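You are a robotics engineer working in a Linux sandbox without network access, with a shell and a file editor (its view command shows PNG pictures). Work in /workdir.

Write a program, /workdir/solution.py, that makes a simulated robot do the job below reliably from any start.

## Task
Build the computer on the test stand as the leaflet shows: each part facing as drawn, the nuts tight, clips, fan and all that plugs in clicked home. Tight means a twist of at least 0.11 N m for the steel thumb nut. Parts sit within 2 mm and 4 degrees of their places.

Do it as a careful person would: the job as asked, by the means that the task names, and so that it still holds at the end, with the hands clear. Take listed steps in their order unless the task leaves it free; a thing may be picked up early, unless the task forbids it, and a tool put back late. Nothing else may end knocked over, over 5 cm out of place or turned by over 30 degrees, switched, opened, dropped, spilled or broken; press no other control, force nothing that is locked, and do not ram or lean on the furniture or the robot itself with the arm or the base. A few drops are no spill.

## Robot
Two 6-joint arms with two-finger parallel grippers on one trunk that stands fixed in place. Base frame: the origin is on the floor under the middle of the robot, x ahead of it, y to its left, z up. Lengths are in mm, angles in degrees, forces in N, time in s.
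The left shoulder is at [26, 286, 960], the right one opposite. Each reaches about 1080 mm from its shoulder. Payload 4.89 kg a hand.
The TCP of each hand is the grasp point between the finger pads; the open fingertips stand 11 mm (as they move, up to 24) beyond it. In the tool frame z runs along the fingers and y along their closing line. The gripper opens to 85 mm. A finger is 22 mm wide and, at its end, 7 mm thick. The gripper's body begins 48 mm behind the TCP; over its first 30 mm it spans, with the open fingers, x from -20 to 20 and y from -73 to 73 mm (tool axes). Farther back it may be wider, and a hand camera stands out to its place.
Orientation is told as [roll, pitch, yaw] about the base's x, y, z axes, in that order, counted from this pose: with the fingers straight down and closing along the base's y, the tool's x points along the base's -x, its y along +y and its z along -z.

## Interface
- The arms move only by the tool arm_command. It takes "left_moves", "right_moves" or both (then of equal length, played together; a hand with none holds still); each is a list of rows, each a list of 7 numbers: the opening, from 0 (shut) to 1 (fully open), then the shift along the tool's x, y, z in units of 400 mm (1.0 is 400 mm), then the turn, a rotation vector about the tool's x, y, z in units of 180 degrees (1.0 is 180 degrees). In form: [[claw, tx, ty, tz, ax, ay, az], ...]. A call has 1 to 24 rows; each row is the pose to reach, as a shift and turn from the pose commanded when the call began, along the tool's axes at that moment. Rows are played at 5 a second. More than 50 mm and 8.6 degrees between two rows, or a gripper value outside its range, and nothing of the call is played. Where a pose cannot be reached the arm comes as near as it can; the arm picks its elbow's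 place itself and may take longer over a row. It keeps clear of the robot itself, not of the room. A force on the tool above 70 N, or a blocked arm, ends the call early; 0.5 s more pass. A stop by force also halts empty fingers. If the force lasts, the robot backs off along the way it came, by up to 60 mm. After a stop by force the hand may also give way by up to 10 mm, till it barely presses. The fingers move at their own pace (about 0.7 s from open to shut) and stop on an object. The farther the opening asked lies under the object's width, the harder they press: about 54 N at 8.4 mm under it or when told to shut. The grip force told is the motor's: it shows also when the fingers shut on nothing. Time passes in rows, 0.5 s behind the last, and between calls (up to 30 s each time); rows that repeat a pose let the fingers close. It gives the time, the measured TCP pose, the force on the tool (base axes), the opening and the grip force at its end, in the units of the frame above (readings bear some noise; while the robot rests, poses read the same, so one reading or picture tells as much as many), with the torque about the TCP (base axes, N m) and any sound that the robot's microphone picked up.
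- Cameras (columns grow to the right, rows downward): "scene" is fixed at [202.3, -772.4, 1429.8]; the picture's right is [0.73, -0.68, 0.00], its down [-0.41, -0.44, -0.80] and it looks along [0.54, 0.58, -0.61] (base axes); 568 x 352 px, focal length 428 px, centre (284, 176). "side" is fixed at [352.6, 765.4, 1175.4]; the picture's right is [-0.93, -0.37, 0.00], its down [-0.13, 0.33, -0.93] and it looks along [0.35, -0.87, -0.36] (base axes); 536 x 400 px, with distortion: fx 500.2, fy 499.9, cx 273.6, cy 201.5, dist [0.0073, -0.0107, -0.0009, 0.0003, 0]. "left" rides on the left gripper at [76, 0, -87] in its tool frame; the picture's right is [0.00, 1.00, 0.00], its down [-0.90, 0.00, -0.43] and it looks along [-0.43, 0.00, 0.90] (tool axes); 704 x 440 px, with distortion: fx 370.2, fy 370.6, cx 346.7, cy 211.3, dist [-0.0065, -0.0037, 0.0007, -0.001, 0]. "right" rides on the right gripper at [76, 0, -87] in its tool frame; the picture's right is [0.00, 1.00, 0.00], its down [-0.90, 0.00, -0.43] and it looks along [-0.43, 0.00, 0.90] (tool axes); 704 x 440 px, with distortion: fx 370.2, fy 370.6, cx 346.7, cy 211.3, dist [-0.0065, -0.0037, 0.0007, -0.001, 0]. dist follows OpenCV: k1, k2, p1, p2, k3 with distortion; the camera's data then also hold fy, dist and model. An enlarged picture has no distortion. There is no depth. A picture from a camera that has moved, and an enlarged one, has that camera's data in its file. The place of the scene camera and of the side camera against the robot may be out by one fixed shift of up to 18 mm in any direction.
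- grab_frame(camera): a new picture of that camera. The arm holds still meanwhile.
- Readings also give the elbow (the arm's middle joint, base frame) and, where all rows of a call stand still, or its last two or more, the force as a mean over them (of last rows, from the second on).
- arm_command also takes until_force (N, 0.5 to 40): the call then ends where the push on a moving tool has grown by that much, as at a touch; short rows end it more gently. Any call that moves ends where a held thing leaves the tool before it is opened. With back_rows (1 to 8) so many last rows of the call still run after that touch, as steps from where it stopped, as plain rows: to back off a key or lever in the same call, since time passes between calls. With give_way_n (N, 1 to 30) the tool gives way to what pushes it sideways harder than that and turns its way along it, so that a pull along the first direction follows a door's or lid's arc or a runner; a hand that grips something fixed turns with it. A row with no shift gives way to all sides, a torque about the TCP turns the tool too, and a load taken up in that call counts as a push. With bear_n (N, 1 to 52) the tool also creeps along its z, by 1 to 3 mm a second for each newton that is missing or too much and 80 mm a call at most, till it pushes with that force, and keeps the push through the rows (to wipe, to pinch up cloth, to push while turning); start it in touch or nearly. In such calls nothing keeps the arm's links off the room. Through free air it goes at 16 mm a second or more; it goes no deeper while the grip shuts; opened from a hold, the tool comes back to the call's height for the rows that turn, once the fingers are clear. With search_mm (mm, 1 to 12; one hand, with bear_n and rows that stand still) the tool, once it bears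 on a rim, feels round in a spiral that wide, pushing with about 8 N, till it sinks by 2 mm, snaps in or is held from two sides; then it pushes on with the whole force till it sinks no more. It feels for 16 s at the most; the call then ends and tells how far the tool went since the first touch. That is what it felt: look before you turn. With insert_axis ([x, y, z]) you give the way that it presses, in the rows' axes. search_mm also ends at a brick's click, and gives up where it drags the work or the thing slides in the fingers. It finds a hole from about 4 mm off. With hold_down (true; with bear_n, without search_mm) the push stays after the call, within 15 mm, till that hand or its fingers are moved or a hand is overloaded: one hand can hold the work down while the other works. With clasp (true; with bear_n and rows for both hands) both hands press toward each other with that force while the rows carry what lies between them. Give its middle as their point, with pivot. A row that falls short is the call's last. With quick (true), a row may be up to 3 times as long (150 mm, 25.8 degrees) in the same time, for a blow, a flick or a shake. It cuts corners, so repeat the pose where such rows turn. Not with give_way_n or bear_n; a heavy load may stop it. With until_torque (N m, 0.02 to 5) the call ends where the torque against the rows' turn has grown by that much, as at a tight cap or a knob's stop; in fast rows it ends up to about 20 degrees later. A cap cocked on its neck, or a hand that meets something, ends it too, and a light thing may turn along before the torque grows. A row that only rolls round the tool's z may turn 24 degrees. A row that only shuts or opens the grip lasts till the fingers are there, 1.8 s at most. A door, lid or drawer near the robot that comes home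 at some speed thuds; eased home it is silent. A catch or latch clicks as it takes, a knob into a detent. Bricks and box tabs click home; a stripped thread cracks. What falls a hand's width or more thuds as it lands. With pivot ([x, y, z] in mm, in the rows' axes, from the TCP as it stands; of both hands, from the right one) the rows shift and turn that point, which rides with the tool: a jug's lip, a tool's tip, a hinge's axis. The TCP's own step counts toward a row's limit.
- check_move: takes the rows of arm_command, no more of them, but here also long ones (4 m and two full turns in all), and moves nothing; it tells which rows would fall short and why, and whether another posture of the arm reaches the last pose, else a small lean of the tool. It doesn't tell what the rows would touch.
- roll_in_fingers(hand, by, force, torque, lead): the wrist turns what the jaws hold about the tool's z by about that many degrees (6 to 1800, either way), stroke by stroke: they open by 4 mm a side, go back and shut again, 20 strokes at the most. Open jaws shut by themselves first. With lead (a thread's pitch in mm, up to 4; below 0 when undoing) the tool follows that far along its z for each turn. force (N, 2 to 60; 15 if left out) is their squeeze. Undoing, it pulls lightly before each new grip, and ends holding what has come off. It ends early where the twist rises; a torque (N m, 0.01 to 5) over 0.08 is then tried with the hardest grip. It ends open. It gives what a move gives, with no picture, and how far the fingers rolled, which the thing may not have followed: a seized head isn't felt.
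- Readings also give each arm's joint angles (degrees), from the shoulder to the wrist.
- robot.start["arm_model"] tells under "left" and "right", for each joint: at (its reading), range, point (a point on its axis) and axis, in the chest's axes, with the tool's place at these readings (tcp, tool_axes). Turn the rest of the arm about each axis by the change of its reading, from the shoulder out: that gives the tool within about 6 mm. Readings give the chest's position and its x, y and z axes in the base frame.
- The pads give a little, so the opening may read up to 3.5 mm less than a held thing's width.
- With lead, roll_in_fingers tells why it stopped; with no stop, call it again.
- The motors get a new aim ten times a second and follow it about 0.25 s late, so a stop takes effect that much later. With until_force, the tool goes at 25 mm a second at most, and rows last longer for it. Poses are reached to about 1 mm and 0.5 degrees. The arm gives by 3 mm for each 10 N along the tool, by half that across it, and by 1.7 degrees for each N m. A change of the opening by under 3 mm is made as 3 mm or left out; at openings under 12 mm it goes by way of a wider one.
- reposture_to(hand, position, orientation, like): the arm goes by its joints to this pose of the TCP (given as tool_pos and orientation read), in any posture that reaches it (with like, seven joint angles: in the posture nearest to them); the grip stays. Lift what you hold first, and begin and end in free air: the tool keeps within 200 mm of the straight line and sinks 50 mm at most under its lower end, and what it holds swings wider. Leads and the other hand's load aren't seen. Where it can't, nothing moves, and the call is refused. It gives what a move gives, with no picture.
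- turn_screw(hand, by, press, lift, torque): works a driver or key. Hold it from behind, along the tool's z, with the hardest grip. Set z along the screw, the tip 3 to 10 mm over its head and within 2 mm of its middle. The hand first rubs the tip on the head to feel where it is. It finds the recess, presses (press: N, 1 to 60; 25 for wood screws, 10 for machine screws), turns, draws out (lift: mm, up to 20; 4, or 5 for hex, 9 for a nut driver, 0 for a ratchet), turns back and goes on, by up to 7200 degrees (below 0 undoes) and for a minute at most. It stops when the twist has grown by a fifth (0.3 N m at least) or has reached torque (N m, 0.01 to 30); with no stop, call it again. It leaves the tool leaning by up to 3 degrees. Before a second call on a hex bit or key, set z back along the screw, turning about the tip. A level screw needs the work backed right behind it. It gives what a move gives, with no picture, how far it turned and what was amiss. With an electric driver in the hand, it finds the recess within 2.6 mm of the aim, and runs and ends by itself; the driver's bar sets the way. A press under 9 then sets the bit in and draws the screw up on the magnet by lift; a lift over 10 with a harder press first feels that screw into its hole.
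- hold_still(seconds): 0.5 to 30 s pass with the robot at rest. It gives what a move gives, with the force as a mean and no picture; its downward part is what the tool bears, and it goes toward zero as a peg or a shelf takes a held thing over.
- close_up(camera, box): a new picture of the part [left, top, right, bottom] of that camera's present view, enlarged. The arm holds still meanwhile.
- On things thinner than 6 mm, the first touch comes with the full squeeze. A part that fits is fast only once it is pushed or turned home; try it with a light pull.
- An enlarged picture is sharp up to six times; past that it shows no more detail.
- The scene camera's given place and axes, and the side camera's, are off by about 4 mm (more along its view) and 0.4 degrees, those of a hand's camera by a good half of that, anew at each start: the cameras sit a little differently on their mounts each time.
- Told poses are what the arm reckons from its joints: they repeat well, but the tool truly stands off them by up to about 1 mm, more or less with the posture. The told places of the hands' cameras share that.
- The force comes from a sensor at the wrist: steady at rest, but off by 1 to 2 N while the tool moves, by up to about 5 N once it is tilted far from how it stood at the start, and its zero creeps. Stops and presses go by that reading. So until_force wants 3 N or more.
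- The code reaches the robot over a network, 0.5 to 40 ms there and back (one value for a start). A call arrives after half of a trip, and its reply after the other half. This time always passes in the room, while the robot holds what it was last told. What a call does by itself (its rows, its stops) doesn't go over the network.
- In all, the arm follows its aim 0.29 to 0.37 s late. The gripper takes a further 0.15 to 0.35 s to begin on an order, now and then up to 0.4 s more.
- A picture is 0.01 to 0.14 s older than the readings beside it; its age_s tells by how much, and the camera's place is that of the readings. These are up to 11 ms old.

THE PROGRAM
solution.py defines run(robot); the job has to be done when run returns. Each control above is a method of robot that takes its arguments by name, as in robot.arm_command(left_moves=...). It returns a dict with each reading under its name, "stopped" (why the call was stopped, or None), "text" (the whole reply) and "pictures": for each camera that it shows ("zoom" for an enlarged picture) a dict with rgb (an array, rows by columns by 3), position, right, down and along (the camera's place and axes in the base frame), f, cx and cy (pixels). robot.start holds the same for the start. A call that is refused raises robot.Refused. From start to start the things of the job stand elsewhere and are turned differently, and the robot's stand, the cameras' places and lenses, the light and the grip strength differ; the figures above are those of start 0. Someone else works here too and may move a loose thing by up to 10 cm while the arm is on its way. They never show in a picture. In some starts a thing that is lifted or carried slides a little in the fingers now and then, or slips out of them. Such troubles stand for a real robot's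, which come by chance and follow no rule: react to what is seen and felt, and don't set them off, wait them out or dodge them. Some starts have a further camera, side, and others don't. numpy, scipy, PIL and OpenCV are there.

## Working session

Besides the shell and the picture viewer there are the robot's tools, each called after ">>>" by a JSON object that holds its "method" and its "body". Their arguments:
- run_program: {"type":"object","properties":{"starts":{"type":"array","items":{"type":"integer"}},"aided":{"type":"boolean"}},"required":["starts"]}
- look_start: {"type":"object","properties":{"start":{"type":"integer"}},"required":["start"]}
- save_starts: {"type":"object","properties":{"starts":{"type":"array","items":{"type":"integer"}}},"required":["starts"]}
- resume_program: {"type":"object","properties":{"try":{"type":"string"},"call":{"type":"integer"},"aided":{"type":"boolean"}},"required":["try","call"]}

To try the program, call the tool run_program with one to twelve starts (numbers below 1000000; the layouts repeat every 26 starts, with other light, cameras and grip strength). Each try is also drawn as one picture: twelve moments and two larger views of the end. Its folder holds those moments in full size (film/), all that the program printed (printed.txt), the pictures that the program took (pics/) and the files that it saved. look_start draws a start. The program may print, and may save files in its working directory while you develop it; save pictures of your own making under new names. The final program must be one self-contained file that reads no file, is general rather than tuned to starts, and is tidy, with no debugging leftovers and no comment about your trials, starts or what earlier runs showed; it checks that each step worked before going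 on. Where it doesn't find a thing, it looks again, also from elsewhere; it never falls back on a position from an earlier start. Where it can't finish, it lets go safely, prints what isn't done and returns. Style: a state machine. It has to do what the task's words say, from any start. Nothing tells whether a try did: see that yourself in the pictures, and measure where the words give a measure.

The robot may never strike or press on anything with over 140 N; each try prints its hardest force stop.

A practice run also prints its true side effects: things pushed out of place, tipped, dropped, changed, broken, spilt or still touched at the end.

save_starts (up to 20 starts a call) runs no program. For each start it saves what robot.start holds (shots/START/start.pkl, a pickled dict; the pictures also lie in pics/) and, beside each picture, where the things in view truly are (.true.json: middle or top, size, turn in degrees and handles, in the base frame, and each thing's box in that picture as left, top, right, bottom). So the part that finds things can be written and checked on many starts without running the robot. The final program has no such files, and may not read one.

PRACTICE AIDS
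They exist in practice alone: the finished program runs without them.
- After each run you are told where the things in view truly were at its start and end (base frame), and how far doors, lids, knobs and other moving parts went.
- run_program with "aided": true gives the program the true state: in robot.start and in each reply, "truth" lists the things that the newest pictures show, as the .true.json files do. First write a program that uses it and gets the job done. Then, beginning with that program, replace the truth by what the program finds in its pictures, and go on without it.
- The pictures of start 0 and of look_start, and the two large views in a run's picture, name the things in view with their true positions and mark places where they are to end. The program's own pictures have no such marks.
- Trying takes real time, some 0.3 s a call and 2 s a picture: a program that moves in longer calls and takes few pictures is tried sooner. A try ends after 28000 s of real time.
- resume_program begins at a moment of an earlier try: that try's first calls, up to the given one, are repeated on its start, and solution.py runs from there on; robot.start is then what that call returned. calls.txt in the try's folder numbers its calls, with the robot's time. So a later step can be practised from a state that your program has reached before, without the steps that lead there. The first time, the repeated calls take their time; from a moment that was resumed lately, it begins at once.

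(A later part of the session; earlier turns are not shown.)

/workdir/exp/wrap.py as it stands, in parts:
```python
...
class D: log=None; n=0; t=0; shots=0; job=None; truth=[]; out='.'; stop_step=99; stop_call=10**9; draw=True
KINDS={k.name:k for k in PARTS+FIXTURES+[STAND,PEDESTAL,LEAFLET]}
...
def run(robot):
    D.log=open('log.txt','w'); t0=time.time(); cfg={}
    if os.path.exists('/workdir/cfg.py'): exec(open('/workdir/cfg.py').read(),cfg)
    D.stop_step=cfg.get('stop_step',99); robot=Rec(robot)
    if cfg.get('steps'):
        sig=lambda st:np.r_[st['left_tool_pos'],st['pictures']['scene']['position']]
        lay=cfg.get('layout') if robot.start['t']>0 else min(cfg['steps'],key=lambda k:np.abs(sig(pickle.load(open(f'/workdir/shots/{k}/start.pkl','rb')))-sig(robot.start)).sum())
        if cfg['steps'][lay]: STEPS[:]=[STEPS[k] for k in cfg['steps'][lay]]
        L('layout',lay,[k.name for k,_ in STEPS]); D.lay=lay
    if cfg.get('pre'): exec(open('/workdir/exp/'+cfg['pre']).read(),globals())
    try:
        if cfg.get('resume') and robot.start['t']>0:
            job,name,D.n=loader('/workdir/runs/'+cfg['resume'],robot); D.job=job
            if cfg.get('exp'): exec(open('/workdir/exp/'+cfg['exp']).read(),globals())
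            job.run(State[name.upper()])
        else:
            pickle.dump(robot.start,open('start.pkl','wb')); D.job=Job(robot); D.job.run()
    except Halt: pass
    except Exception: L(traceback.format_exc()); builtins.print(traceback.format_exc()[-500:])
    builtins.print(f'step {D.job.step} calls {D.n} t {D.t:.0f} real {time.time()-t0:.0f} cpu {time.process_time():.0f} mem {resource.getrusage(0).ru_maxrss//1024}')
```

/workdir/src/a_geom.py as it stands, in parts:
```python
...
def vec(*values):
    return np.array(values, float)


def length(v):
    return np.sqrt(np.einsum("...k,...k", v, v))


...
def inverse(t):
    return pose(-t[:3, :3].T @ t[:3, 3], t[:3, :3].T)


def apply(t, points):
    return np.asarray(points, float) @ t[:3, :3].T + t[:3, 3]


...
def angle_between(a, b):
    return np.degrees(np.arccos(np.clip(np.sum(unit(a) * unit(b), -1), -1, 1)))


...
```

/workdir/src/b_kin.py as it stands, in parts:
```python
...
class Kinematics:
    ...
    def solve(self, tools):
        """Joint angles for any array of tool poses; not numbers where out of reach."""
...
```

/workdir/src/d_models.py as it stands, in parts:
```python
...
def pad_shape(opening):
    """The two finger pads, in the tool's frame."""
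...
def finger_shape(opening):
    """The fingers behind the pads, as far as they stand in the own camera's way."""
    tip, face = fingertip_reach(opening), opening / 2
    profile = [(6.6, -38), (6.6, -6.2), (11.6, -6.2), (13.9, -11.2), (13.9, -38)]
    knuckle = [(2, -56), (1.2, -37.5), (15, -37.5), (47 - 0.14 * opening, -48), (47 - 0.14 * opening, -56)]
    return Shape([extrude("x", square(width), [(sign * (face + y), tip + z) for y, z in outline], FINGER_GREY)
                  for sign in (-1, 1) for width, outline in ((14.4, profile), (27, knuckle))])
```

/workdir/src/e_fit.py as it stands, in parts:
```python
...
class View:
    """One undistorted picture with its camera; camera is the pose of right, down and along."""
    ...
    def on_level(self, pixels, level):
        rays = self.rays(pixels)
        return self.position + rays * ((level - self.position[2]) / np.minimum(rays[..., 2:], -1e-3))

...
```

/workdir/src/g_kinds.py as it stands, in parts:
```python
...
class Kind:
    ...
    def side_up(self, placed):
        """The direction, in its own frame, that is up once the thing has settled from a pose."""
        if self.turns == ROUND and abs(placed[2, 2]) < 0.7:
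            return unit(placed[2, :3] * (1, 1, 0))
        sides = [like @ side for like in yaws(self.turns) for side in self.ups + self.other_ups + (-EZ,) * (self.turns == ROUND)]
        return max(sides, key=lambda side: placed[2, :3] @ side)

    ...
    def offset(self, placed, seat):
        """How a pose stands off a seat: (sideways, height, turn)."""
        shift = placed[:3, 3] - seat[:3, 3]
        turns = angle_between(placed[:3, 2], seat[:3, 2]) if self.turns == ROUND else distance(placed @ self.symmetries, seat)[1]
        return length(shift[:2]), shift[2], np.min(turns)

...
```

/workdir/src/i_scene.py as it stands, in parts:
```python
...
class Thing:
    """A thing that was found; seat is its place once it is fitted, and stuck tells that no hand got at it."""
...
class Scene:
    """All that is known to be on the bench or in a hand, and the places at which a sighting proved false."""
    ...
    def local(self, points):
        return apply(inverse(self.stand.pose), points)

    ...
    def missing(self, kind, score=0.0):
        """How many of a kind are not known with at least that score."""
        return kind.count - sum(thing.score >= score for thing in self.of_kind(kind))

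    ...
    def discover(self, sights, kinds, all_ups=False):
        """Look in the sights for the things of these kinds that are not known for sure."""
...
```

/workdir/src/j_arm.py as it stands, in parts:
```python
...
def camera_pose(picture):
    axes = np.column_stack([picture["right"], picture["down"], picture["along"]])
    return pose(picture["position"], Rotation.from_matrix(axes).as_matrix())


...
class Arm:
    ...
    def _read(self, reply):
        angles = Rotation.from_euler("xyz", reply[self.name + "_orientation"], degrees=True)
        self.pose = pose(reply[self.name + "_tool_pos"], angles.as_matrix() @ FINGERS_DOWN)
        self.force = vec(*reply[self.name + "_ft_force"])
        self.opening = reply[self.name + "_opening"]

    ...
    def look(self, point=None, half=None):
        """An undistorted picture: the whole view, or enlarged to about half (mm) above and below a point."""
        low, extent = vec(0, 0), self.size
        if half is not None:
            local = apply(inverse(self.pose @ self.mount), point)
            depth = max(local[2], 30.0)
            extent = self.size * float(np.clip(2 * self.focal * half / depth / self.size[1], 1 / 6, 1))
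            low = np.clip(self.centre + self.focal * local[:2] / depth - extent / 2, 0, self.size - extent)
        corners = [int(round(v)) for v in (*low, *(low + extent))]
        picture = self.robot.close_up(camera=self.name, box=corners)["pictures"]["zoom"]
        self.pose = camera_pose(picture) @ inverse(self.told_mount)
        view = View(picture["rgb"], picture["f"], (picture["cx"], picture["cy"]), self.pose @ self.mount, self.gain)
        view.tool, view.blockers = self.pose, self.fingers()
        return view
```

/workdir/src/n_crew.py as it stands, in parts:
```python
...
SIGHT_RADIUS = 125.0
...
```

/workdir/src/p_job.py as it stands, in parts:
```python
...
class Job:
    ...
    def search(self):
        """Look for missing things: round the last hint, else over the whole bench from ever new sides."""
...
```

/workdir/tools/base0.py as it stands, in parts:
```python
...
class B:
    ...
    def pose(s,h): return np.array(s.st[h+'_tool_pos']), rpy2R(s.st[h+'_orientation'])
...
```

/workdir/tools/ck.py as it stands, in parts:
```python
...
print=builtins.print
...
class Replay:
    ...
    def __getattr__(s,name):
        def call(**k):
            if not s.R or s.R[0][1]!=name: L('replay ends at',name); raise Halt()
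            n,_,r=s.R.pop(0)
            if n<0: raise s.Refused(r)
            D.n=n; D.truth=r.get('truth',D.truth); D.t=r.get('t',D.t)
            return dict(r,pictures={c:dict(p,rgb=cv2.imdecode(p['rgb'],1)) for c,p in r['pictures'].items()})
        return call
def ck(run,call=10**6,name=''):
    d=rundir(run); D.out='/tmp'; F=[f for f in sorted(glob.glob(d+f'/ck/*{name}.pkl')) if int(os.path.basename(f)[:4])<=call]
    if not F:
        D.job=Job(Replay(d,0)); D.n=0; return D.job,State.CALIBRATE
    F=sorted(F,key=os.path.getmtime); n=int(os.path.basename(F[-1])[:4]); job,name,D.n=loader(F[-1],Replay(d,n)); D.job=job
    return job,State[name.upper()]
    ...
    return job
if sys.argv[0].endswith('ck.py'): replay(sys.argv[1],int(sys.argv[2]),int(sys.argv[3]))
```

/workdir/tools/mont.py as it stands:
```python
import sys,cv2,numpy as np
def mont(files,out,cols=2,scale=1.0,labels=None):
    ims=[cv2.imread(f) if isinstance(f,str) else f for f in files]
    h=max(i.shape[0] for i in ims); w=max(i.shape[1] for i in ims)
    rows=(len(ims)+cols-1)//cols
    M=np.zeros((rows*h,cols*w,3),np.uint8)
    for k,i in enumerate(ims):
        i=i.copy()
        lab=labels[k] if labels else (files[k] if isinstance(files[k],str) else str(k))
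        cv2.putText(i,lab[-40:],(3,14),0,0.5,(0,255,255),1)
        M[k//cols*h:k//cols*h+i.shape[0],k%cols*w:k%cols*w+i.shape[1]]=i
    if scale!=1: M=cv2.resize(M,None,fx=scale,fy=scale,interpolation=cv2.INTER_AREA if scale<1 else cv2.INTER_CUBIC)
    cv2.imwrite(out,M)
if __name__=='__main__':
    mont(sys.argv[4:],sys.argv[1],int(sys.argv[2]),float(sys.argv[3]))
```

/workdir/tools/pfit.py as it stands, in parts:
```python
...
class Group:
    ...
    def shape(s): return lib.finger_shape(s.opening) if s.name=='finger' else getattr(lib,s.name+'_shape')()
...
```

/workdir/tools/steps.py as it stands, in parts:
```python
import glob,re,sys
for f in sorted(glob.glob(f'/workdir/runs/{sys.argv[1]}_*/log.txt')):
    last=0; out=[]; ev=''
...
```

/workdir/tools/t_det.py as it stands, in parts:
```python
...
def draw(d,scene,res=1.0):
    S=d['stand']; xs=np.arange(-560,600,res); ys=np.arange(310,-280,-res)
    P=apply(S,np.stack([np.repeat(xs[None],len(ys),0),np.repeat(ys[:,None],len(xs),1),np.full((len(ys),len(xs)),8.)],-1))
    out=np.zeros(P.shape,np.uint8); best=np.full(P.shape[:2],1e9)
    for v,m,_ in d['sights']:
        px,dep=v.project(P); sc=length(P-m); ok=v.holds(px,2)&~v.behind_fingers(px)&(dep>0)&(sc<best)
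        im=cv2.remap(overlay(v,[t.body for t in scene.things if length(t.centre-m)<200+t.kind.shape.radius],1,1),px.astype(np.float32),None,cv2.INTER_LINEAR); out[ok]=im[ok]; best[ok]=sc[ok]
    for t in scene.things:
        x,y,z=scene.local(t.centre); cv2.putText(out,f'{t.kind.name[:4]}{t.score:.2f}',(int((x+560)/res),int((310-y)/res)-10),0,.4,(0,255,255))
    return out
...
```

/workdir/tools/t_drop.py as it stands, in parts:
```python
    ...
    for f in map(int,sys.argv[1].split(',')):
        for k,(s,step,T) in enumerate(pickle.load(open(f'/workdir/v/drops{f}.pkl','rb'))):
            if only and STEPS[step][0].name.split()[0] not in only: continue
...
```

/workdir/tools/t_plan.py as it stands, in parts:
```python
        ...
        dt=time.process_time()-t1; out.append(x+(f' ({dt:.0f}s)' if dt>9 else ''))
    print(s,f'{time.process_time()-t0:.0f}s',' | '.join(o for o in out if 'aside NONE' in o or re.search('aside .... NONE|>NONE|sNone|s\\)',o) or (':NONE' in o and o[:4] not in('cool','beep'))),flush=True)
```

```bash
cd /workdir && cat src/e_fit.py
```

```text
# ----------------------------------------------------------------------------
# Pictures, and fitting shapes to their edges.
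# ----------------------------------------------------------------------------

DARK, BRIGHT = math.log(55), math.log(220)


def colour_features(rgb):
    """Log brightness, and two colour ratios that shading leaves alone."""
    logs = np.log(np.maximum(np.asarray(rgb, np.float32), 0) + np.float32(12))
    red, green, blue = logs[..., 0], logs[..., 1], logs[..., 2]
    return np.stack([(red + green + blue) / 3, red - green, (red + green) / 2 - blue], -1)


class View:
    """One undistorted picture with its camera; camera is the pose of right, down and along."""

    def __init__(self, rgb, focal, centre, camera, gain):
        self.rgb, self.focal, self.centre, self.camera, self.gain = rgb, focal, np.asarray(centre, float), camera, gain
        self.height, self.width = rgb.shape[:2]
        self.blockers = []
        self.tool = None

    @property
    def position(self):
        return self.camera[:3, 3]

    def project(self, points):
        local = (np.asarray(points, float) - self.position) @ self.camera[:3, :3]
        depth = local[..., 2]
        return self.centre + self.focal * local[..., :2] / np.maximum(depth, 1.0)[..., None], depth

    def rays(self, pixels):
        flat = (np.asarray(pixels, float) - self.centre) / self.focal
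        return np.concatenate([flat, np.ones(flat.shape[:-1] + (1,))], -1) @ self.camera[:3, :3].T

    def on_level(self, pixels, level):
        rays = self.rays(pixels)
        return self.position + rays * ((level - self.position[2]) / np.minimum(rays[..., 2:], -1e-3))

    def holds(self, pixels, border=0):
        return ((pixels[..., 0] >= border) & (pixels[..., 0] <= self.width - 1 - border)
                & (pixels[..., 1] >= border) & (pixels[..., 1] <= self.height - 1 - border))

    def _finger_mask(self):
        """Every fourth pixel that the own fingers hide."""
        mask = np.zeros((self.height // 4 + 1, self.width // 4 + 1), np.uint8)
        for shape, placed in self.blockers:
            for solid in shape.solids:
                corners = np.clip(self.project(apply(placed, solid.vertices))[0] / 4, -5000, 5000)
                cv2.fillConvexPoly(mask, cv2.convexHull(corners.astype(np.int32)), 1)
        return cv2.dilate(mask, np.ones((3, 3))) > 0

    def behind_fingers(self, pixels):
        cells = (np.clip(pixels, 0, (self.width - 1, self.height - 1)) / 4).astype(int)
        return self._finger_mask[cells[..., 1], cells[..., 0]]

    def scale_at(self, point):
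        """Pixels to the millimetre at a point."""
        return self.focal / max(float((point - self.position) @ self.camera[:3, 2]), 20.0)

    def features(self, stride):
        balanced = self.rgb * self.gain
        glare = cv2.inRange(self.rgb, (235, 235, 235), (255, 255, 255)) > 0
        balanced[glare] = 255 * np.min(self.gain)
        return colour_features(cv2.GaussianBlur(balanced, (0, 0), 0.8 * stride))

    def grain(self, stride):
        """The size of feature steps that noise makes."""
        rows = self.features(stride)[::8]
        return float(np.percentile(np.linalg.norm(rows[:, 2 * stride:] - rows[:, :-2 * stride], axis=2), 50))

    def sample(self, pixels, stride=1):
        grid = pixels.astype(np.float32).reshape(len(pixels), -1, 2)
        values = cv2.remap(self.features(stride), grid, None, cv2.INTER_LINEAR, borderMode=cv2.BORDER_REPLICATE)
        return values.reshape(pixels.shape[:-1] + (3,))


def expected_features(colour, normal):
    """Features of a surface colour under light from above, and how much its shade, gloss and tint may vary."""
    lit = np.clip(normal[..., 2:], 0, 1)
    shade = 1.7 - 0.7 * lit
    glossy, deep = (np.all(colour == special, -1, keepdims=True) for special in (STEEL, HOLE))
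    return np.concatenate([colour_features(colour * (0.62 + 0.38 * lit)), shade, 0.3 * glossy, shade + 0.7 * glossy + 5 * deep], -1)


def colour_match(seen, expected):
    """From 1 for a colour as expected down to 0.  A face in the shade may take on the glow of wood."""
    brightness, warm, yellow, shade, gloss, slack = (expected[..., k] for k in range(6))
    tint = np.hypot(warm, yellow)
    scale = np.clip((seen[..., 1] * warm + seen[..., 2] * yellow) / np.maximum(tint ** 2, 1e-3), 0.6, 1.3)
    warmer, yellower = seen[..., 1] - scale * warm, seen[..., 2] - scale * yellow
    glow = np.clip(0.6 * warmer + 0.8 * yellower, 0, 0.5 * (shade - 1))
    off_colour = ((warmer - 0.6 * glow) ** 2 + (yellower - 0.8 * glow) ** 2) / (0.1 * (slack + tint)) ** 2
    gap = np.abs(np.clip(seen[..., 0], DARK, BRIGHT) - np.clip(brightness, DARK, BRIGHT))
    off_brightness = (np.maximum((gap - gloss) / shade - 0.15, 0) / 0.33) ** 2
    return np.exp(-0.5 * np.minimum(off_colour + off_brightness, 30))


class EdgeSamples:
    """Points on the edges that a placed shape shows in a view, with the evidence found across each."""

    def __init__(self, shape, placed, view, reach, others=(), budget=500, region=None):
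        self.view = view
        pixels_per_mm = view.scale_at(apply(placed, shape.centre) if region is None else region[0])
        self.stride = int(min(4, max(1, math.ceil(reach * pixels_per_mm / 16))))
        self._place(shape, placed, budget, region)
        if len(self.points):
            self._keep_visible([(shape, placed)] + list(others) + view.blockers)
        self.count = len(self.points)
        if self.count:
            self._measure(int(min(24, max(4, reach * pixels_per_mm / self.stride))))

    def _place(self, shape, placed, budget, region):
        view = self.view
        eye = apply(inverse(placed), view.position)
        facing = np.einsum("efk,ek->ef", shape.edge_normals, eye - shape.edge_ends.mean(1)) > 0
        edges = np.flatnonzero(np.where(shape.edge_smooth, facing[:, 0] != facing[:, 1], facing.any(1)))
        ends = apply(placed, shape.edge_ends[edges])
        pixels, _ = view.project(ends)
        lengths = np.minimum(np.linalg.norm(pixels[:, 1] - pixels[:, 0], axis=1), 4000)
        bounds = np.r_[0, np.cumsum(lengths)]
        marks = np.arange(1.0, bounds[-1], 3.0)
        which = np.searchsorted(bounds, marks) - 1
        share = (marks - bounds[which]) / lengths[which]
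        tangents = (ends[:, 1] - ends[:, 0])[which]
        points = ends[which, 0] + share[:, None] * tangents
        pixels, depth = view.project(points)
        keep = view.holds(pixels, 4) & (depth > 20)
        if region is not None:
            keep &= np.linalg.norm(points - region[0], axis=1) < region[1]
        keep = np.flatnonzero(keep)
        keep = keep[::max(1, len(keep) // (2 * budget))]
        self.edge, self.share = edges[which[keep]], share[keep]
        self.points, self.pixels, self.depth = points[keep], pixels[keep], depth[keep]
        along = view.project(self.points + tangents[keep] * 1e-3)[0] - self.pixels
        along /= np.maximum(np.linalg.norm(along, axis=1, keepdims=True), 1e-12)
        self.across = np.column_stack([-along[:, 1], along[:, 0]])

    def _keep_visible(self, bodies):
        count = len(self.points)
        gap = 1.5 * self.stride
        sides = np.vstack([self.pixels - gap * self.across, self.pixels + gap * self.across])
        depth, owner, colour, normal = trace(bodies, self.view, sides)
        expected = expected_features(colour, normal).reshape(2, count, -1)
        depth, owner, normal = depth.reshape(2, count), owner.reshape(2, count), normal.reshape(2, count, 3)
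        slack = 0.4 + 5 * gap * self.depth / self.view.focal + 2.5 * bodies[0][0].edge_smooth[self.edge]
        behind = np.minimum(depth - self.depth, 1e3)
        keep = (behind.min(0) > -slack) & ((np.abs(behind) < slack) & (owner == 0)).any(0)
        known = owner >= 0
        change = np.linalg.norm((expected[0] - expected[1])[:, :3], axis=1)
        crease = np.sum(normal[0] * normal[1], axis=1) < 0.9
        keep &= ~known.all(0) | (change > 0.08) | crease | (behind.max(0) > 2 * slack + 1)
        self.clear = np.where(known.all(0), np.clip(change / 0.35, 0.25, 1.0), 1.0)[keep]
        self.expected, self.known = expected[:, keep], known[:, keep]
        for name in ("edge", "share", "points", "pixels", "depth", "across"):
            setattr(self, name, getattr(self, name)[keep])

    def _measure(self, steps):
        """Score each place along each sample's cross line as that sample's edge."""
        stride, rim = self.stride, 3
        line = np.arange(-steps - rim, steps + rim + 1) * float(stride)
        along = np.column_stack([self.across[:, 1], -self.across[:, 0]])[:, None] * stride
        pixels = self.pixels[:, None] + line[None, :, None] * self.across[:, None]
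        profile = sum(self.view.sample(pixels + k * along, stride) for k in (-1.5, 0, 1.5)) / 3
        slope = np.linalg.norm(profile[:, 2:] - profile[:, :-2], axis=2)[:, rim - 2:len(line) - rim]
        before, here, after = slope[:, :-2], slope[:, 1:-1], slope[:, 2:]
        peak = (here >= before) & (here > after)
        self.offsets = line[rim:-rim] + stride * peak * 0.5 * (before - after) / np.minimum(before - 2 * here + after, -1e-6)
        floor = 0.02 + 2 * self.view.grain(stride)
        strength = here ** 2 / (here ** 2 + (1.5 * floor) ** 2) * (here > floor)
        sides = (profile[:, :-2 * rim], profile[:, 2 * rim:])
        match = [colour_match(side, self.expected[k][:, None]) for k, side in enumerate(sides)]
        for k in (0, 1):
            other = colour_match(sides[k], self.expected[1 - k][:, None])
            match[k] = np.where(self.known[k][:, None], match[k], 1 - 0.4 * other)
        self.scores = peak * strength * (0.05 + 0.95 * match[0] * match[1]) * self.view.holds(pixels[:, rim:-rim], 2)

    def pixel_gradient(self):
        """Change of each sample's place along its cross line for a shift of its point."""
        camera = self.view.camera[:3, :3]
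        flat = (self.pixels - self.view.centre) / self.view.focal
        local = np.column_stack([self.across, -np.sum(self.across * flat, axis=1)])
        return (local * (self.view.focal / self.depth)[:, None]) @ camera.T

    def jacobian(self, pivot):
        """The same for a shift of the shape and a turn, in degrees, about a pivot."""
        gradient = self.pixel_gradient()
        return np.hstack([gradient, np.radians(np.cross(self.points - pivot, gradient))])

    def pull(self, predicted, spread):
        """Where each sample's edge most likely lies, and how sure that is."""
        near = self.scores * np.exp(-0.5 * ((self.offsets - predicted[:, None]) / spread) ** 2)
        total = near.sum(1)
        return (near * self.offsets).sum(1) / np.maximum(total, 1e-9), self.clear * total / (total + 0.25)

    def agreement(self, tolerance):
        """For each sample, the score of an edge within the tolerance, in pixels, of its place."""
        return (self.scores * (np.abs(self.offsets) <= tolerance)).max(1)


def moved(placed, change, pivot):
    """The pose after a change of a shift and a turn about a pivot."""
    turn = rot_from_vector(change[3:])
    return pose(pivot + change[:3] + turn @ (placed[:3, 3] - pivot), turn @ placed[:3, :3])


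def change_between(start, end, pivot):
    """The change that moved() needs to take start to end."""
    step = end @ inverse(start)
    return np.r_[apply(step, pivot) - pivot, rot_vector(step)]


def stiffness(shift, turn, axes=None):
    """Information matrix for spreads along and about the given axes (the base's by default)."""
    axes = np.eye(3) if axes is None else axes[:3, :3]
    matrix = np.zeros((6, 6))
    for block, spread in ((slice(0, 3), shift), (slice(3, 6), turn)):
        matrix[block, block] = axes @ np.diag(np.broadcast_to(np.asarray(spread, float), 3) ** -2.0) @ axes.T
    return matrix


def anneal(terms, information, bias, first_spread):
    """Solve for the change that lays samples on edges; terms are (samples, jacobian), spreads in mm."""
    change = np.zeros(len(bias))
    matrix = information
    for spread in np.geomspace(first_spread, first_spread / 3.5, 6):
        matrix, target = information.copy(), bias.copy()
        for samples, jacobian in terms:
            pixels = max(spread * samples.view.focal / float(np.median(samples.depth)), 0.9 * samples.stride)
            found, sureness = samples.pull(jacobian @ change, pixels)
            weight = sureness / pixels ** 2 * min(1.0, 60.0 / samples.count)
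            matrix += jacobian.T @ (jacobian * weight[:, None])
            target += jacobian.T @ (weight * found)
        change = np.linalg.solve(matrix, target)
    return change, matrix


class Fit:
    """The result of fitting: the pose, the share of edges confirmed, and the spread left in mm and degrees."""

    def __init__(self, placed, quality, count, spread):
        self.pose, self.quality, self.count, self.spread = placed, quality, count, spread


def fit_shape(shape, start, views, reach, prior=None, others=(), region=None, budget=500, finest=0.6):
    """Lay a shape's edges on those in the views, from a start that is within reach (mm).

    prior is (pose, information); region is (point, radius) and limits the edges used.
    """
    anchor, information = prior if prior is not None else (start, stiffness(3 * reach, 12))
    placed, matrix = start, information
    reaches = [reach]
    while reaches[-1] > finest:
        reaches.append(max(reaches[-1] * 0.5, finest))
    for reach in reaches:
        pivot = apply(placed, shape.centre) if region is None else region[0]
        found = [EdgeSamples(shape, placed, view, reach, others, budget, region) for view in views]
        terms = [(samples, samples.jacobian(pivot)) for samples in found if samples.count > 3]
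        bias = information @ change_between(placed, anchor, pivot)
        change, matrix = anneal(terms, information, bias, 0.6 * reach)
        placed = moved(placed, change, pivot)
    quality, count = edge_quality(shape, placed, views, others, region, budget, finest / 2)
    return Fit(placed, quality, count, np.sqrt(np.diag(np.linalg.inv(matrix))))


def edge_quality(shape, placed, views, others=(), region=None, budget=500, tolerance=0.3):
    """The share of a placed shape's edges that the views confirm, and the number of samples behind that."""
    total = weight = 0.0
    for view in views:
        samples = EdgeSamples(shape, placed, view, tolerance, others, budget, region)
        if samples.count:
            pixels = max(1.2, tolerance * view.focal / float(np.median(samples.depth)))
            total += float(samples.clear @ np.minimum(samples.agreement(pixels) / 0.5, 1))
            weight += float(samples.clear.sum())
    return total / max(weight, 1.0), int(weight)


def colour_quality(shape, placed, views, others=()):
    """How well the faces of a placed shape show their colours, from 0 to 1; small patches count much."""
    colours, matches = [np.zeros((0, 3))], [np.zeros(0)]
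    for view in views:
        corners = np.clip(view.project(apply(placed, shape.corners))[0], 0, (view.width - 1, view.height - 1))
        xs, ys = np.linspace(corners.min(0), corners.max(0), 36).T
        pixels = np.stack(np.meshgrid(xs, ys), -1).reshape(-1, 2)
        _, owner, colour, normal = trace([(shape, placed)] + list(others) + view.blockers, view, pixels)
        seen = owner == 0
        if seen.any() and np.ptp(corners, axis=0).min() > 2:
            colours.append(colour[seen])
            matches.append(colour_match(view.sample(pixels[seen], 1), expected_features(colour[seen], normal[seen])))
    _, patch, sizes = np.unique(np.concatenate(colours), axis=0, return_inverse=True, return_counts=True)
    if not len(sizes):
        return 0.0
    means = np.bincount(patch.ravel(), np.concatenate(matches)) / sizes
    return float(np.exp(np.average(np.log(0.1 + 0.9 * means), weights=np.sqrt(sizes))))
```

```bash
cd /workdir && export OMP_NUM_THREADS=1 && python tools/mont.py /tmp/m.jpg 1 0.8 runs/042_start24/o/0707_73_search.jpg runs/042_start24/o/0711_74_loc_fan.jpg; tools/lg 042_start12 812 900 170 | grep -v "register\|  held\|feel\|grips" | head -30;  ls runs/042_start12/o | awk -F_ '$1>=815 && $1<=880' | tr '\n' ' '
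```

```text
[814] INSERT beeper step 9 t=1712 cpu=92 r4/t30/w12 in part [-16.2   0.   29.7][180.  30. 180.]
[816] FORCED DROP beeper row 25 of 28 at [ 71.1 -79.2  37.5][  0.3   0.2 120. ]
[817] >> insert: forced drop
[818] SEARCH  step 9 t=1723 cpu=92 
[822]   discovered [('beeper', 0.27, [3, 96, 30])] missing []
[822] CHOOSE  step 9 t=1732 cpu=93 
[826]   relocate beeper False 0.27 [ 1.2 95.2 21.5][11.5  6.4 89.3] moved [0. 0. 0.] err 
[826] SEARCH  step 9 t=1740 cpu=94 
[831]   discovered [('beeper', 0.24, [16, -83, 28])] missing []
[831] CHOOSE  step 9 t=1751 cpu=96 
[835]   relocate beeper False 0.24 [ 24.7 -82.9  27.7][  2.8 -86.7   0.2] moved [0. 0. 0.] err 
[835] SEARCH  step 9 t=1759 cpu=97 
[839]   discovered [('beeper', 0.31, [-11, 95, 32])] missing []
[839] CHOOSE  step 9 t=1766 cpu=98 
[843]   relocate beeper False 0.31 [-11.8  95.5  23.9][ 7.7 -1.6 91.2] moved [0. 0. 0.] err 
[843] SEARCH  step 9 t=1775 cpu=99 
[848]   discovered [] missing ['beeper']
[848] CHOOSE  step 9 t=1786 cpu=101 
[848] SEARCH  step 9 t=1786 cpu=101 
[887]   discovered [('beeper', 0.39, [87, -200, 16])] missing []
[887] CHOOSE  step 9 t=1846 cpu=104 
[891]   relocate beeper True 0.28 [  68.4 -192.4    7. ][ 4.5 -3.9 95.7] moved [ 7.4 17.9  0.1] err 
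[891]   relocate fan True 0.50 [  90.  -184.4    0.9][  0.1   0.  108.9] moved [-1.2 -0.3  1.3] err [-0.6 -0.8  1.3] tilt 0
[891] CHOOSE beeper step 9 t=1857 cpu=107 
[891] LOCATE beeper step 9 t=1857 cpu=107 
[895]   relocate beeper True 0.28 [  70.2 -191.5    7.1][ 0.9 13.9 86.8] moved [ 3.5 -1.3 -0.1] err 
[895]   way_to_seat r14/t14/w12 in part [-5.   0.  37.2][180.   0. 180.] 0.3s
[895] PICK beeper step 9 t=1868 cpu=109 
[897]   pregrasp [ 0.1  0.6 -0.1] open 26.5
0822_03_search.jpg 0826_04_loc_beeper.jpg 0831_05_search.jpg 0835_06_loc_beeper.jpg 0839_07_search.jpg 0843_08_loc_beeper.jpg 0848_09_search.jpg 
```

View /tmp/m.jpg

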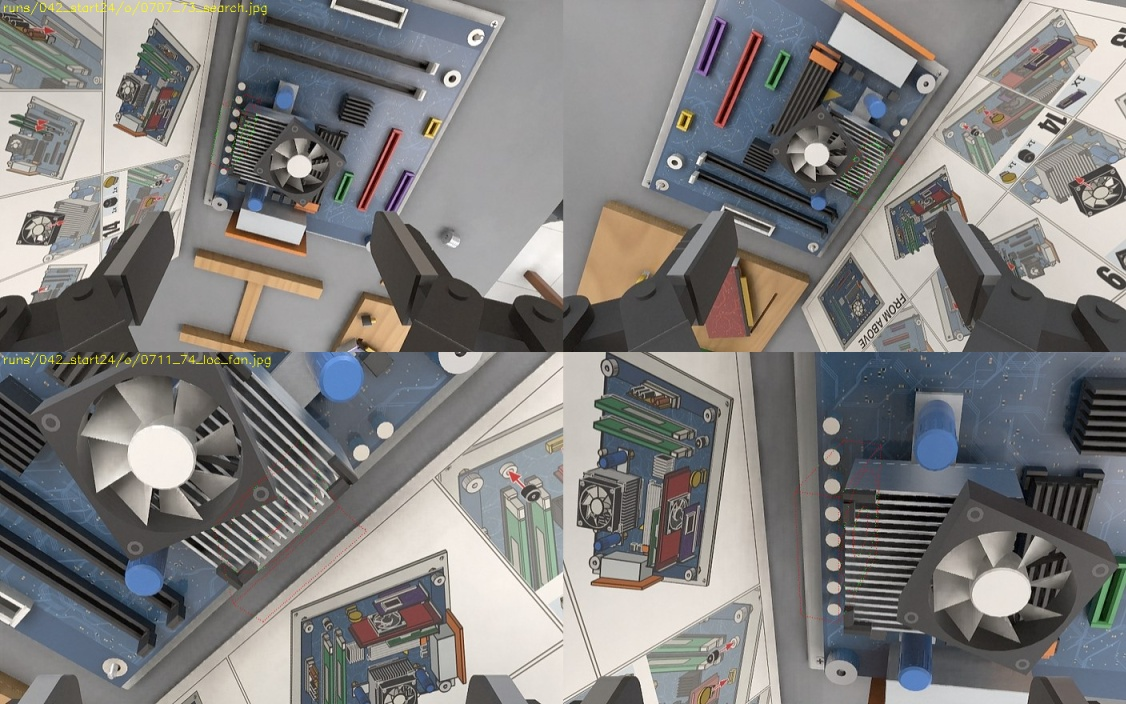

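```bash
cd /workdir && export OMP_NUM_THREADS=1 && sed -n '/^def trace/,/^def \|^class /p' src/c_solid.py; sed -n '/^class Shape/,/^def trace/p' src/c_solid.py | head -70; cat > tools/mk_drops.py <<'E'
"""collect hint searches after drops: scene, sights, later-confirmed pose"""
import sys; sys.argv=['x']+sys.argv[1:]; exec(open('/workdir/tools/ck.py').read().replace("sys.argv[0].endswith('ck.py')","False"))
os.makedirs('/workdir/v/drops',exist_ok=True)
for d in sorted(sum((glob.glob(W+f'runs/{p}_*') for p in sys.argv[1:]),[])):
    run=os.path.basename(d); lines=open(d+'/log.txt').read().splitlines(); R=None
    num=lambda l:int(l[1:l.index(']')]) if l.startswith('[') else -1
    for i,l in enumerate(lines):
        if not ('] SEARCH' in l and any('RECOVER' in x for x in lines[i-4:i])): continue
        kind=re.search(r'RECOVER (.*?) step',[x for x in lines[i-4:i] if 'RECOVER' in x][-1])[1]
        j=next((j for j in range(i,len(lines)) if 'discovered' in lines[j]),None)
        if j is None or num(lines[j])-num(l)>12 or not kind: continue
        a,b=num(l),num(lines[j])
        if R is None: R={n:(name,r) for n,name,r in Replay(d,0).R if n>0}
        job,_=ck(run,b,'choose') if os.path.exists(f'{d}/ck/{b:04d}_choose.pkl') else (None,None)
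        if not job: continue
        job.robot=None
        views=[]
        for n in range(a+1,b+1):
            if R[n][0]=='close_up':
                p=R[n][1]['pictures']['zoom']; cam=camera_pose(p)
                for m in range(n-1,0,-1):
                    if 'left_tool_pos' in R[m][1]: break
                arm=min(job.arms,key=lambda arm:length(vec(*R[m][1][arm.name+'_tool_pos'])-cam[:3,3])); arm.opening=85; arm.pose=cam@inverse(arm.told_mount)
                views.append(dict(rgb=p['rgb'],f=p['f'],c=(p['cx'],p['cy']),cam=arm.pose@arm.mount,gain=arm.gain,tool=arm.pose))
        new=eval(re.search(r'discovered (\[.*\]) missing',lines[j])[1])
        things=[t for t in job.scene.things if not any(t.kind.name==k and length(job.scene.local(t.centre)-c)<2 for k,_,c in new if k==kind)]
        truth=[t['centre'] for t in R[b][1].get('truth',[])+R[b-1][1].get('truth',[]) if kind.split()[-1] in t['name'] and 'centre' in t and not any(x.kind.name==kind and length(x.centre-t['centre'])<6 for x in things)]
        final=None
        for x in lines[j:]:
            m=re.search(rf'relocate {kind} True ([\d.]+) \[(.*?)\]\[(.*?)\]',x)
            if m: final=(float(m[1]),job.scene.stand.pose@pose(list(map(float,m[2].split())),Rotation.from_euler('xyz',list(map(float,m[3].split())),degrees=True).as_matrix()))
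            if re.search(rf'\] (PICK|NUDGE) {kind}|STEP FAILED',x): break
        pickle.dump(dict(kind=kind,views=views,stand=job.scene.stand.pose,things=[(t.kind.name,t.pose,t.score,t.seat) for t in things],truth=truth,final=final,new=new),open(f'/workdir/v/drops/{run}_{a:04d}.pkl','wb'))
    print(run,len(glob.glob('/workdir/v/drops/*')),flush=True)
E
python tools/mk_drops.py 040 041 042
```

```text
def trace(bodies, view, pixels):
    """Cast the rays of pixels into bodies, a list of (shape, pose).

    Gives for each ray the depth, the body's index (-1 for none), the colour and the normal of what it meets.
    """
    count = len(pixels)
    depth, owner = np.full(count, np.inf), np.full(count, -1)
    colour, normal = np.zeros((count, 3)), np.zeros((count, 3))
    rays = view.rays(pixels)
    for index, (shape, placed) in enumerate(bodies):
        corners, corner_depth = view.project(apply(placed, shape.vertices))
        behind = np.minimum.reduceat(corner_depth, shape.first_vertex) < 5
        low = np.minimum.reduceat(corners, shape.first_vertex)
        high = np.maximum.reduceat(corners, shape.first_vertex)
        near = ((pixels[:, 0] >= low[:, :1]) & (pixels[:, 0] <= high[:, :1])
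                & (pixels[:, 1] >= low[:, 1:]) & (pixels[:, 1] <= high[:, 1:]) & ~behind[:, None])
        origin = apply(inverse(placed), view.position)
        local = rays @ placed[:3, :3]
        for number in np.flatnonzero(near.any(1)):
            solid, which = shape.solids[number], np.flatnonzero(near[number])
            slope = local[which] @ solid.normals.T
            slope[np.abs(slope) < 1e-9] = 1e-9
            crossing = (solid.offsets - solid.normals @ origin) / slope
            entering = np.where(slope < 0, crossing, -np.inf)
            face = entering.argmax(1)
            enter = entering[np.arange(len(which)), face]
            hit = (enter < np.where(slope > 0, crossing, np.inf).min(1)) & (enter < depth[which]) & (enter > 0)
            which = which[hit]
            depth[which], owner[which], colour[which] = enter[hit], index, solid.colour
            normal[which] = solid.normals[face[hit]] @ placed[:3, :3].T
    return depth, owner, colour, normal
class Shape:
    """Solids for the eye, and a hull of boxes (x, y and z spans) for keeping clear: one round each solid unless it is given."""

    def __init__(self, solids, hull=None):
        self.solids = solids
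        self.edge_ends = np.concatenate([s.edge_ends for s in solids])
        self.edge_normals = np.concatenate([s.edge_normals for s in solids])
        self.edge_smooth = np.concatenate([s.edge_smooth for s in solids])
        self.vertices = np.concatenate([s.vertices for s in solids])
        self.first_vertex = np.cumsum([0] + [len(s.vertices) for s in solids[:-1]])
        self.low, self.high = self.vertices.min(0), self.vertices.max(0)
        self.centre = (self.low + self.high) / 2
        self.radius = float(np.linalg.norm(self.vertices - self.centre, axis=1).max())
        self.spans = np.array([np.column_stack([s.vertices.min(0), s.vertices.max(0)]) for s in solids])
        self.hull = np.array(hull) if hull else self.spans[np.ptp(self.spans, axis=2).min(1) > 0.1]
        self.corners = np.array(list(itertools.product(*zip(self.low, self.high))))

    def wire(self):
        """Points along all edges, about a millimetre apart."""
        return np.concatenate([np.linspace(a, b, int(length(b - a)) + 2) for a, b in self.edge_ends])

    def inside(self):
        """Points spread through its boxes."""
        random, volumes = np.random.default_rng(0), np.ptp(self.hull, axis=2).prod(1)
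        spans = self.hull[random.choice(len(volumes), 150, p=volumes / volumes.sum())]
        return spans[..., 0] + np.ptp(spans, axis=2) * random.uniform(0.12, 0.88, (150, 3))

    def holds(self, points, rim=0.0):
        """Which of the points, given in its own frame, lie in its boxes or within a rim of them."""
        return np.all((points[:, None] > self.hull[:, :, 0] - rim) & (points[:, None] < self.hull[:, :, 1] + rim), axis=2).any(1)

    def resting(self, up):
        """The pose in which it stands over the origin with a direction of its own up."""
        rotation = rot_between(up, EZ)
        return pose(-(rotation @ self.centre) * (1, 1, 0) - EZ * (self.vertices @ rotation[2]).min(), rotation)


def trace(bodies, view, pixels):Traceback (most recent call last):
  File "/workdir/tools/mk_drops.py", line 19, in <module>
    if R[n][0]=='close_up':
       ~^^^
KeyError: 129
```

```bash
cd /workdir && export OMP_NUM_THREADS=1 && for d in runs/04[012]_*; do echo -n "$(basename $d):$(ls $d/replies*.pkl 2>/dev/null | wc -l) "; done; echo; sed -i "s/        if R is None: R={n:(name,r) for n,name,r in Replay(d,0).R if n>0}/        if R is None: R={n:(name,r) for n,name,r in Replay(d,0).R if n>0}\n        if any(n not in R for n in range(a-3,b+1)): continue/" tools/mk_drops.py; python tools/mk_drops.py 040 041 042
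```

```text
040_start34:0 040_start36:0 040_start37:0 040_start39:0 040_start40:0 040_start41:0 040_start43:0 040_start44:0 040_start45:0 040_start46:0 041_start42:0 041_start47:0 041_start48:0 041_start49:0 041_start50:0 041_start51:0 041_start52:0 041_start53:0 041_start55:0 041_start57:0 042_start1:3 042_start12:5 042_start16:3 042_start19:4 042_start24:5 042_start3:4 042_start5:4 042_start6:3 042_start7:5 042_start9:4 
040_start34 0
040_start36 0
040_start37 0
040_start39 0
040_start40 0
040_start41 0
040_start43 0
040_start44 0
040_start45 0
040_start46 0
041_start42 0
041_start47 0
041_start48 0
041_start49 0
041_start50 0
041_start51 0
041_start52 0
041_start53 0
041_start55 0
041_start57 0
042_start1 9
042_start12 23
042_start16 33
042_start19 44
042_start24 54
042_start3 67
042_start5 77
042_start6 86
042_start7 99
042_start9 108
```

```bash
cd /workdir && export OMP_NUM_THREADS=1 && cat > tools/t_search.py <<'E'
"""search benchmark on v/drops; args: part k/n, filters"""
import sys; exec(open('/workdir/tools/ck.py').read().replace("sys.argv[0].endswith('ck.py')","False"))
L=lambda *a:None; D.draw=False
def load(f):
    c=pickle.load(open(f,'rb')); sc=Scene(c['stand']); sc.things=[]
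    for k,T,s,seat in c['things']:
        t=Thing(KINDS[k],T,s); t.seat=seat; sc.things.append(t)
    sc.stand,sc.leaflet=sc.things[:2]
    class J: scene=sc
    D.job=J; views=[]
    for v in c['views']:
        w=View(cv2.imdecode(v['rgb'],1),v['f'],v['c'],v['cam'],v['gain']); w.tool=v['tool']; w.blockers=[(pad_shape(85),w.tool),(finger_shape(85),w.tool)]; views.append(w)
    place=np.mean([w.on_level(w.centre,sc.level+6) for w in views],0)
    if len(views)==2:
        A=sum(np.eye(3)-np.outer(w.camera[:3,2],w.camera[:3,2]) for w in views); place=np.linalg.solve(A,sum((np.eye(3)-np.outer(w.camera[:3,2],w.camera[:3,2]))@w.position for w in views)); place[2]=sc.level+6
    return c,sc,KINDS[c['kind']],[(w,place,SIGHT_RADIUS*290/255) for w in views]
def verdict(c,kind,t):
    if t is None: return 'none',''
    f=c['final']
    if f and f[0]>=0.45:
        e=length(t.centre-apply(f[1],kind.shape.centre)); a=kind.offset(t.pose,f[1])[2]
        return ('ok' if e<5 and a<15 else 'flip' if e<7 else 'BAD'),f'{e:.0f}mm {a:.0f}deg'
    if c['truth']:
        e=min(length(t.centre-x) for x in c['truth']); return ('ok?' if e<7 else 'BAD'),f'{e:.0f}mm truth'
    return '?',''
if sys.argv[0].endswith('t_search.py'):
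    k,n=map(int,sys.argv[1].split('/'))
    for f in sorted(glob.glob(W+'v/drops/*.pkl'))[k::n]:
        if sys.argv[2:] and not any(a in f for a in sys.argv[2:]): continue
        c,sc,kind,sights=load(f); old=list(sc.things); t0=time.process_time()
        if not sights: continue
        sc.discover(sights,[kind],True)
        if hasattr(sc,'comb') and sc.missing(kind,CERTAIN)>0: sc.comb(sights,kind)
        new=[t for t in sc.things if t not in old]; t=max(new,key=lambda t:t.score,default=None)
        fin=c['final']
        print(os.path.basename(f)[4:-4].replace('start',''),kind.name[:8],*verdict(c,kind,t),f'{t.score:.2f}' if t else '',f'{time.process_time()-t0:.0f}s','final',f"{fin[0]} {np.round(sc.local(apply(fin[1],kind.shape.centre)))} tilt {angle_between(kind.side_up(fin[1]),fin[1][2,:3]):.0f} off {length((apply(fin[1],kind.shape.centre)-sights[0][1])[:2]):.0f}" if fin else None,flush=True)
E
(python tools/t_search.py 0/2 > /tmp/s0.txt & python tools/t_search.py 1/2 > /tmp/s1.txt; wait); cat /tmp/s0.txt /tmp/s1.txt | sort > /tmp/base.txt; grep -c " ok " /tmp/base.txt; grep -v " ok " /tmp/base.txt; grep " ok " /tmp/base.txt | awk '{for(i=1;i<=NF;i++) if($i=="final") print $(i-2)}' | sort -n | tr '\n' ' '
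```

```text
84
12_0352 memory m none   2s final 0.79 [65. 25. 47.] tilt 36 off 11
12_0791 beeper BAD 15mm 75deg 0.31 1s final 0.74 [-151. -242.    7.] tilt 1 off 144
12_0818 beeper ?  0.29 1s final 0.28 [  70. -189.   16.] tilt 14 off 113
12_0921 beeper BAD 13mm 14deg 0.34 1s final 0.48 [  75. -178.   17.] tilt 6 off 9
12_1199 coin cel flip 3mm 51deg 0.21 1s final 0.65 [136. -61.  16.] tilt 88 off 41
16_0534 cooler BAD 14mm 28deg 0.37 1s final 0.81 [ -50. -108.   34.] tilt 37 off 46
16_0693 cooler c BAD 264mm 76deg 0.42 0s final 0.92 [ -16. -187.   13.] tilt 4 off 240
19_0380 memory m none   1s final 0.65 [61. 25. 44.] tilt 45 off 14
19_0575 memory m BAD 61mm truth 0.86 0s final 0.42 [80. 15. 21.] tilt 18 off 12
19_0800 graphics BAD 14mm 34deg 0.28 1s final 0.61 [ 186. -154.   19.] tilt 35 off 25
19_1009 coin cel flip 4mm 43deg 0.35 1s final 0.85 [ 281. -191.    3.] tilt 3 off 130
1_0272 thumb nu ok? 1mm truth 0.41 1s final 0.42 [-97.  68.  31.] tilt 7 off 28
1_0685 cooler c BAD 217mm 97deg 0.49 0s final 0.94 [ -32. -162.    7.] tilt 0 off 201
1_0771 fan BAD 8mm 2deg 0.59 0s final 0.57 [241. -77.  35.] tilt 36 off 118
24_0607 cooler c flip 1mm 178deg 0.82 0s final 0.79 [-229. -189.   19.] tilt 0 off 12
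24_0702 fan BAD 70mm truth 0.32 2s final 0.28 [-25.  81.  41.] tilt 13 off 40
24_0857 fan BAD 66mm truth 0.30 2s final None
3_0562 network  BAD 9mm 38deg 0.37 2s final 0.68 [-100. -102.   15.] tilt 41 off 69
3_0760 beeper BAD 7mm 2deg 0.54 0s final 0.83 [ 237. -159.    5.] tilt 2 off 28
5_0110 cooler c ok? 1mm truth 0.94 0s final None
6_0519 processo flip 1mm 90deg 1.02 0s final 1.31 [ -67. -172.    4.] tilt 1 off 75
7_0291 memory m flip 5mm 18deg 0.67 0s final 0.76 [58. 16. 35.] tilt 27 off 9
7_0654 power mo flip 3mm 15deg 0.32 1s final 0.57 [266.  27.  26.] tilt 21 off 68
7_0886 diagnost BAD 13mm 180deg 0.42 1s final 0.55 [-165. -119.    6.] tilt 1 off 57
0.41 0.42 0.43 0.44 0.47 0.48 0.52 0.52 0.53 0.53 0.53 0.53 0.54 0.54 0.56 0.56 0.56 0.57 0.57 0.57 0.57 0.57 0.57 0.57 0.57 0.58 0.58 0.59 0.60 0.61 0.61 0.62 0.63 0.63 0.63 0.64 0.64 0.65 0.66 0.66 0.67 0.67 0.67 0.67 0.68 0.68 0.69 0.69 0.70 0.70 0.70 0.71 0.71 0.71 0.72 0.72 0.72 0.73 0.73 0.74 0.74 0.75 0.75 0.75 0.76 0.77 0.78 0.80 0.80 0.80 0.80 0.81 0.83 0.85 0.85 0.87 0.89 0.90 0.91 0.92 0.93 0.95 0.96 1.03 
```

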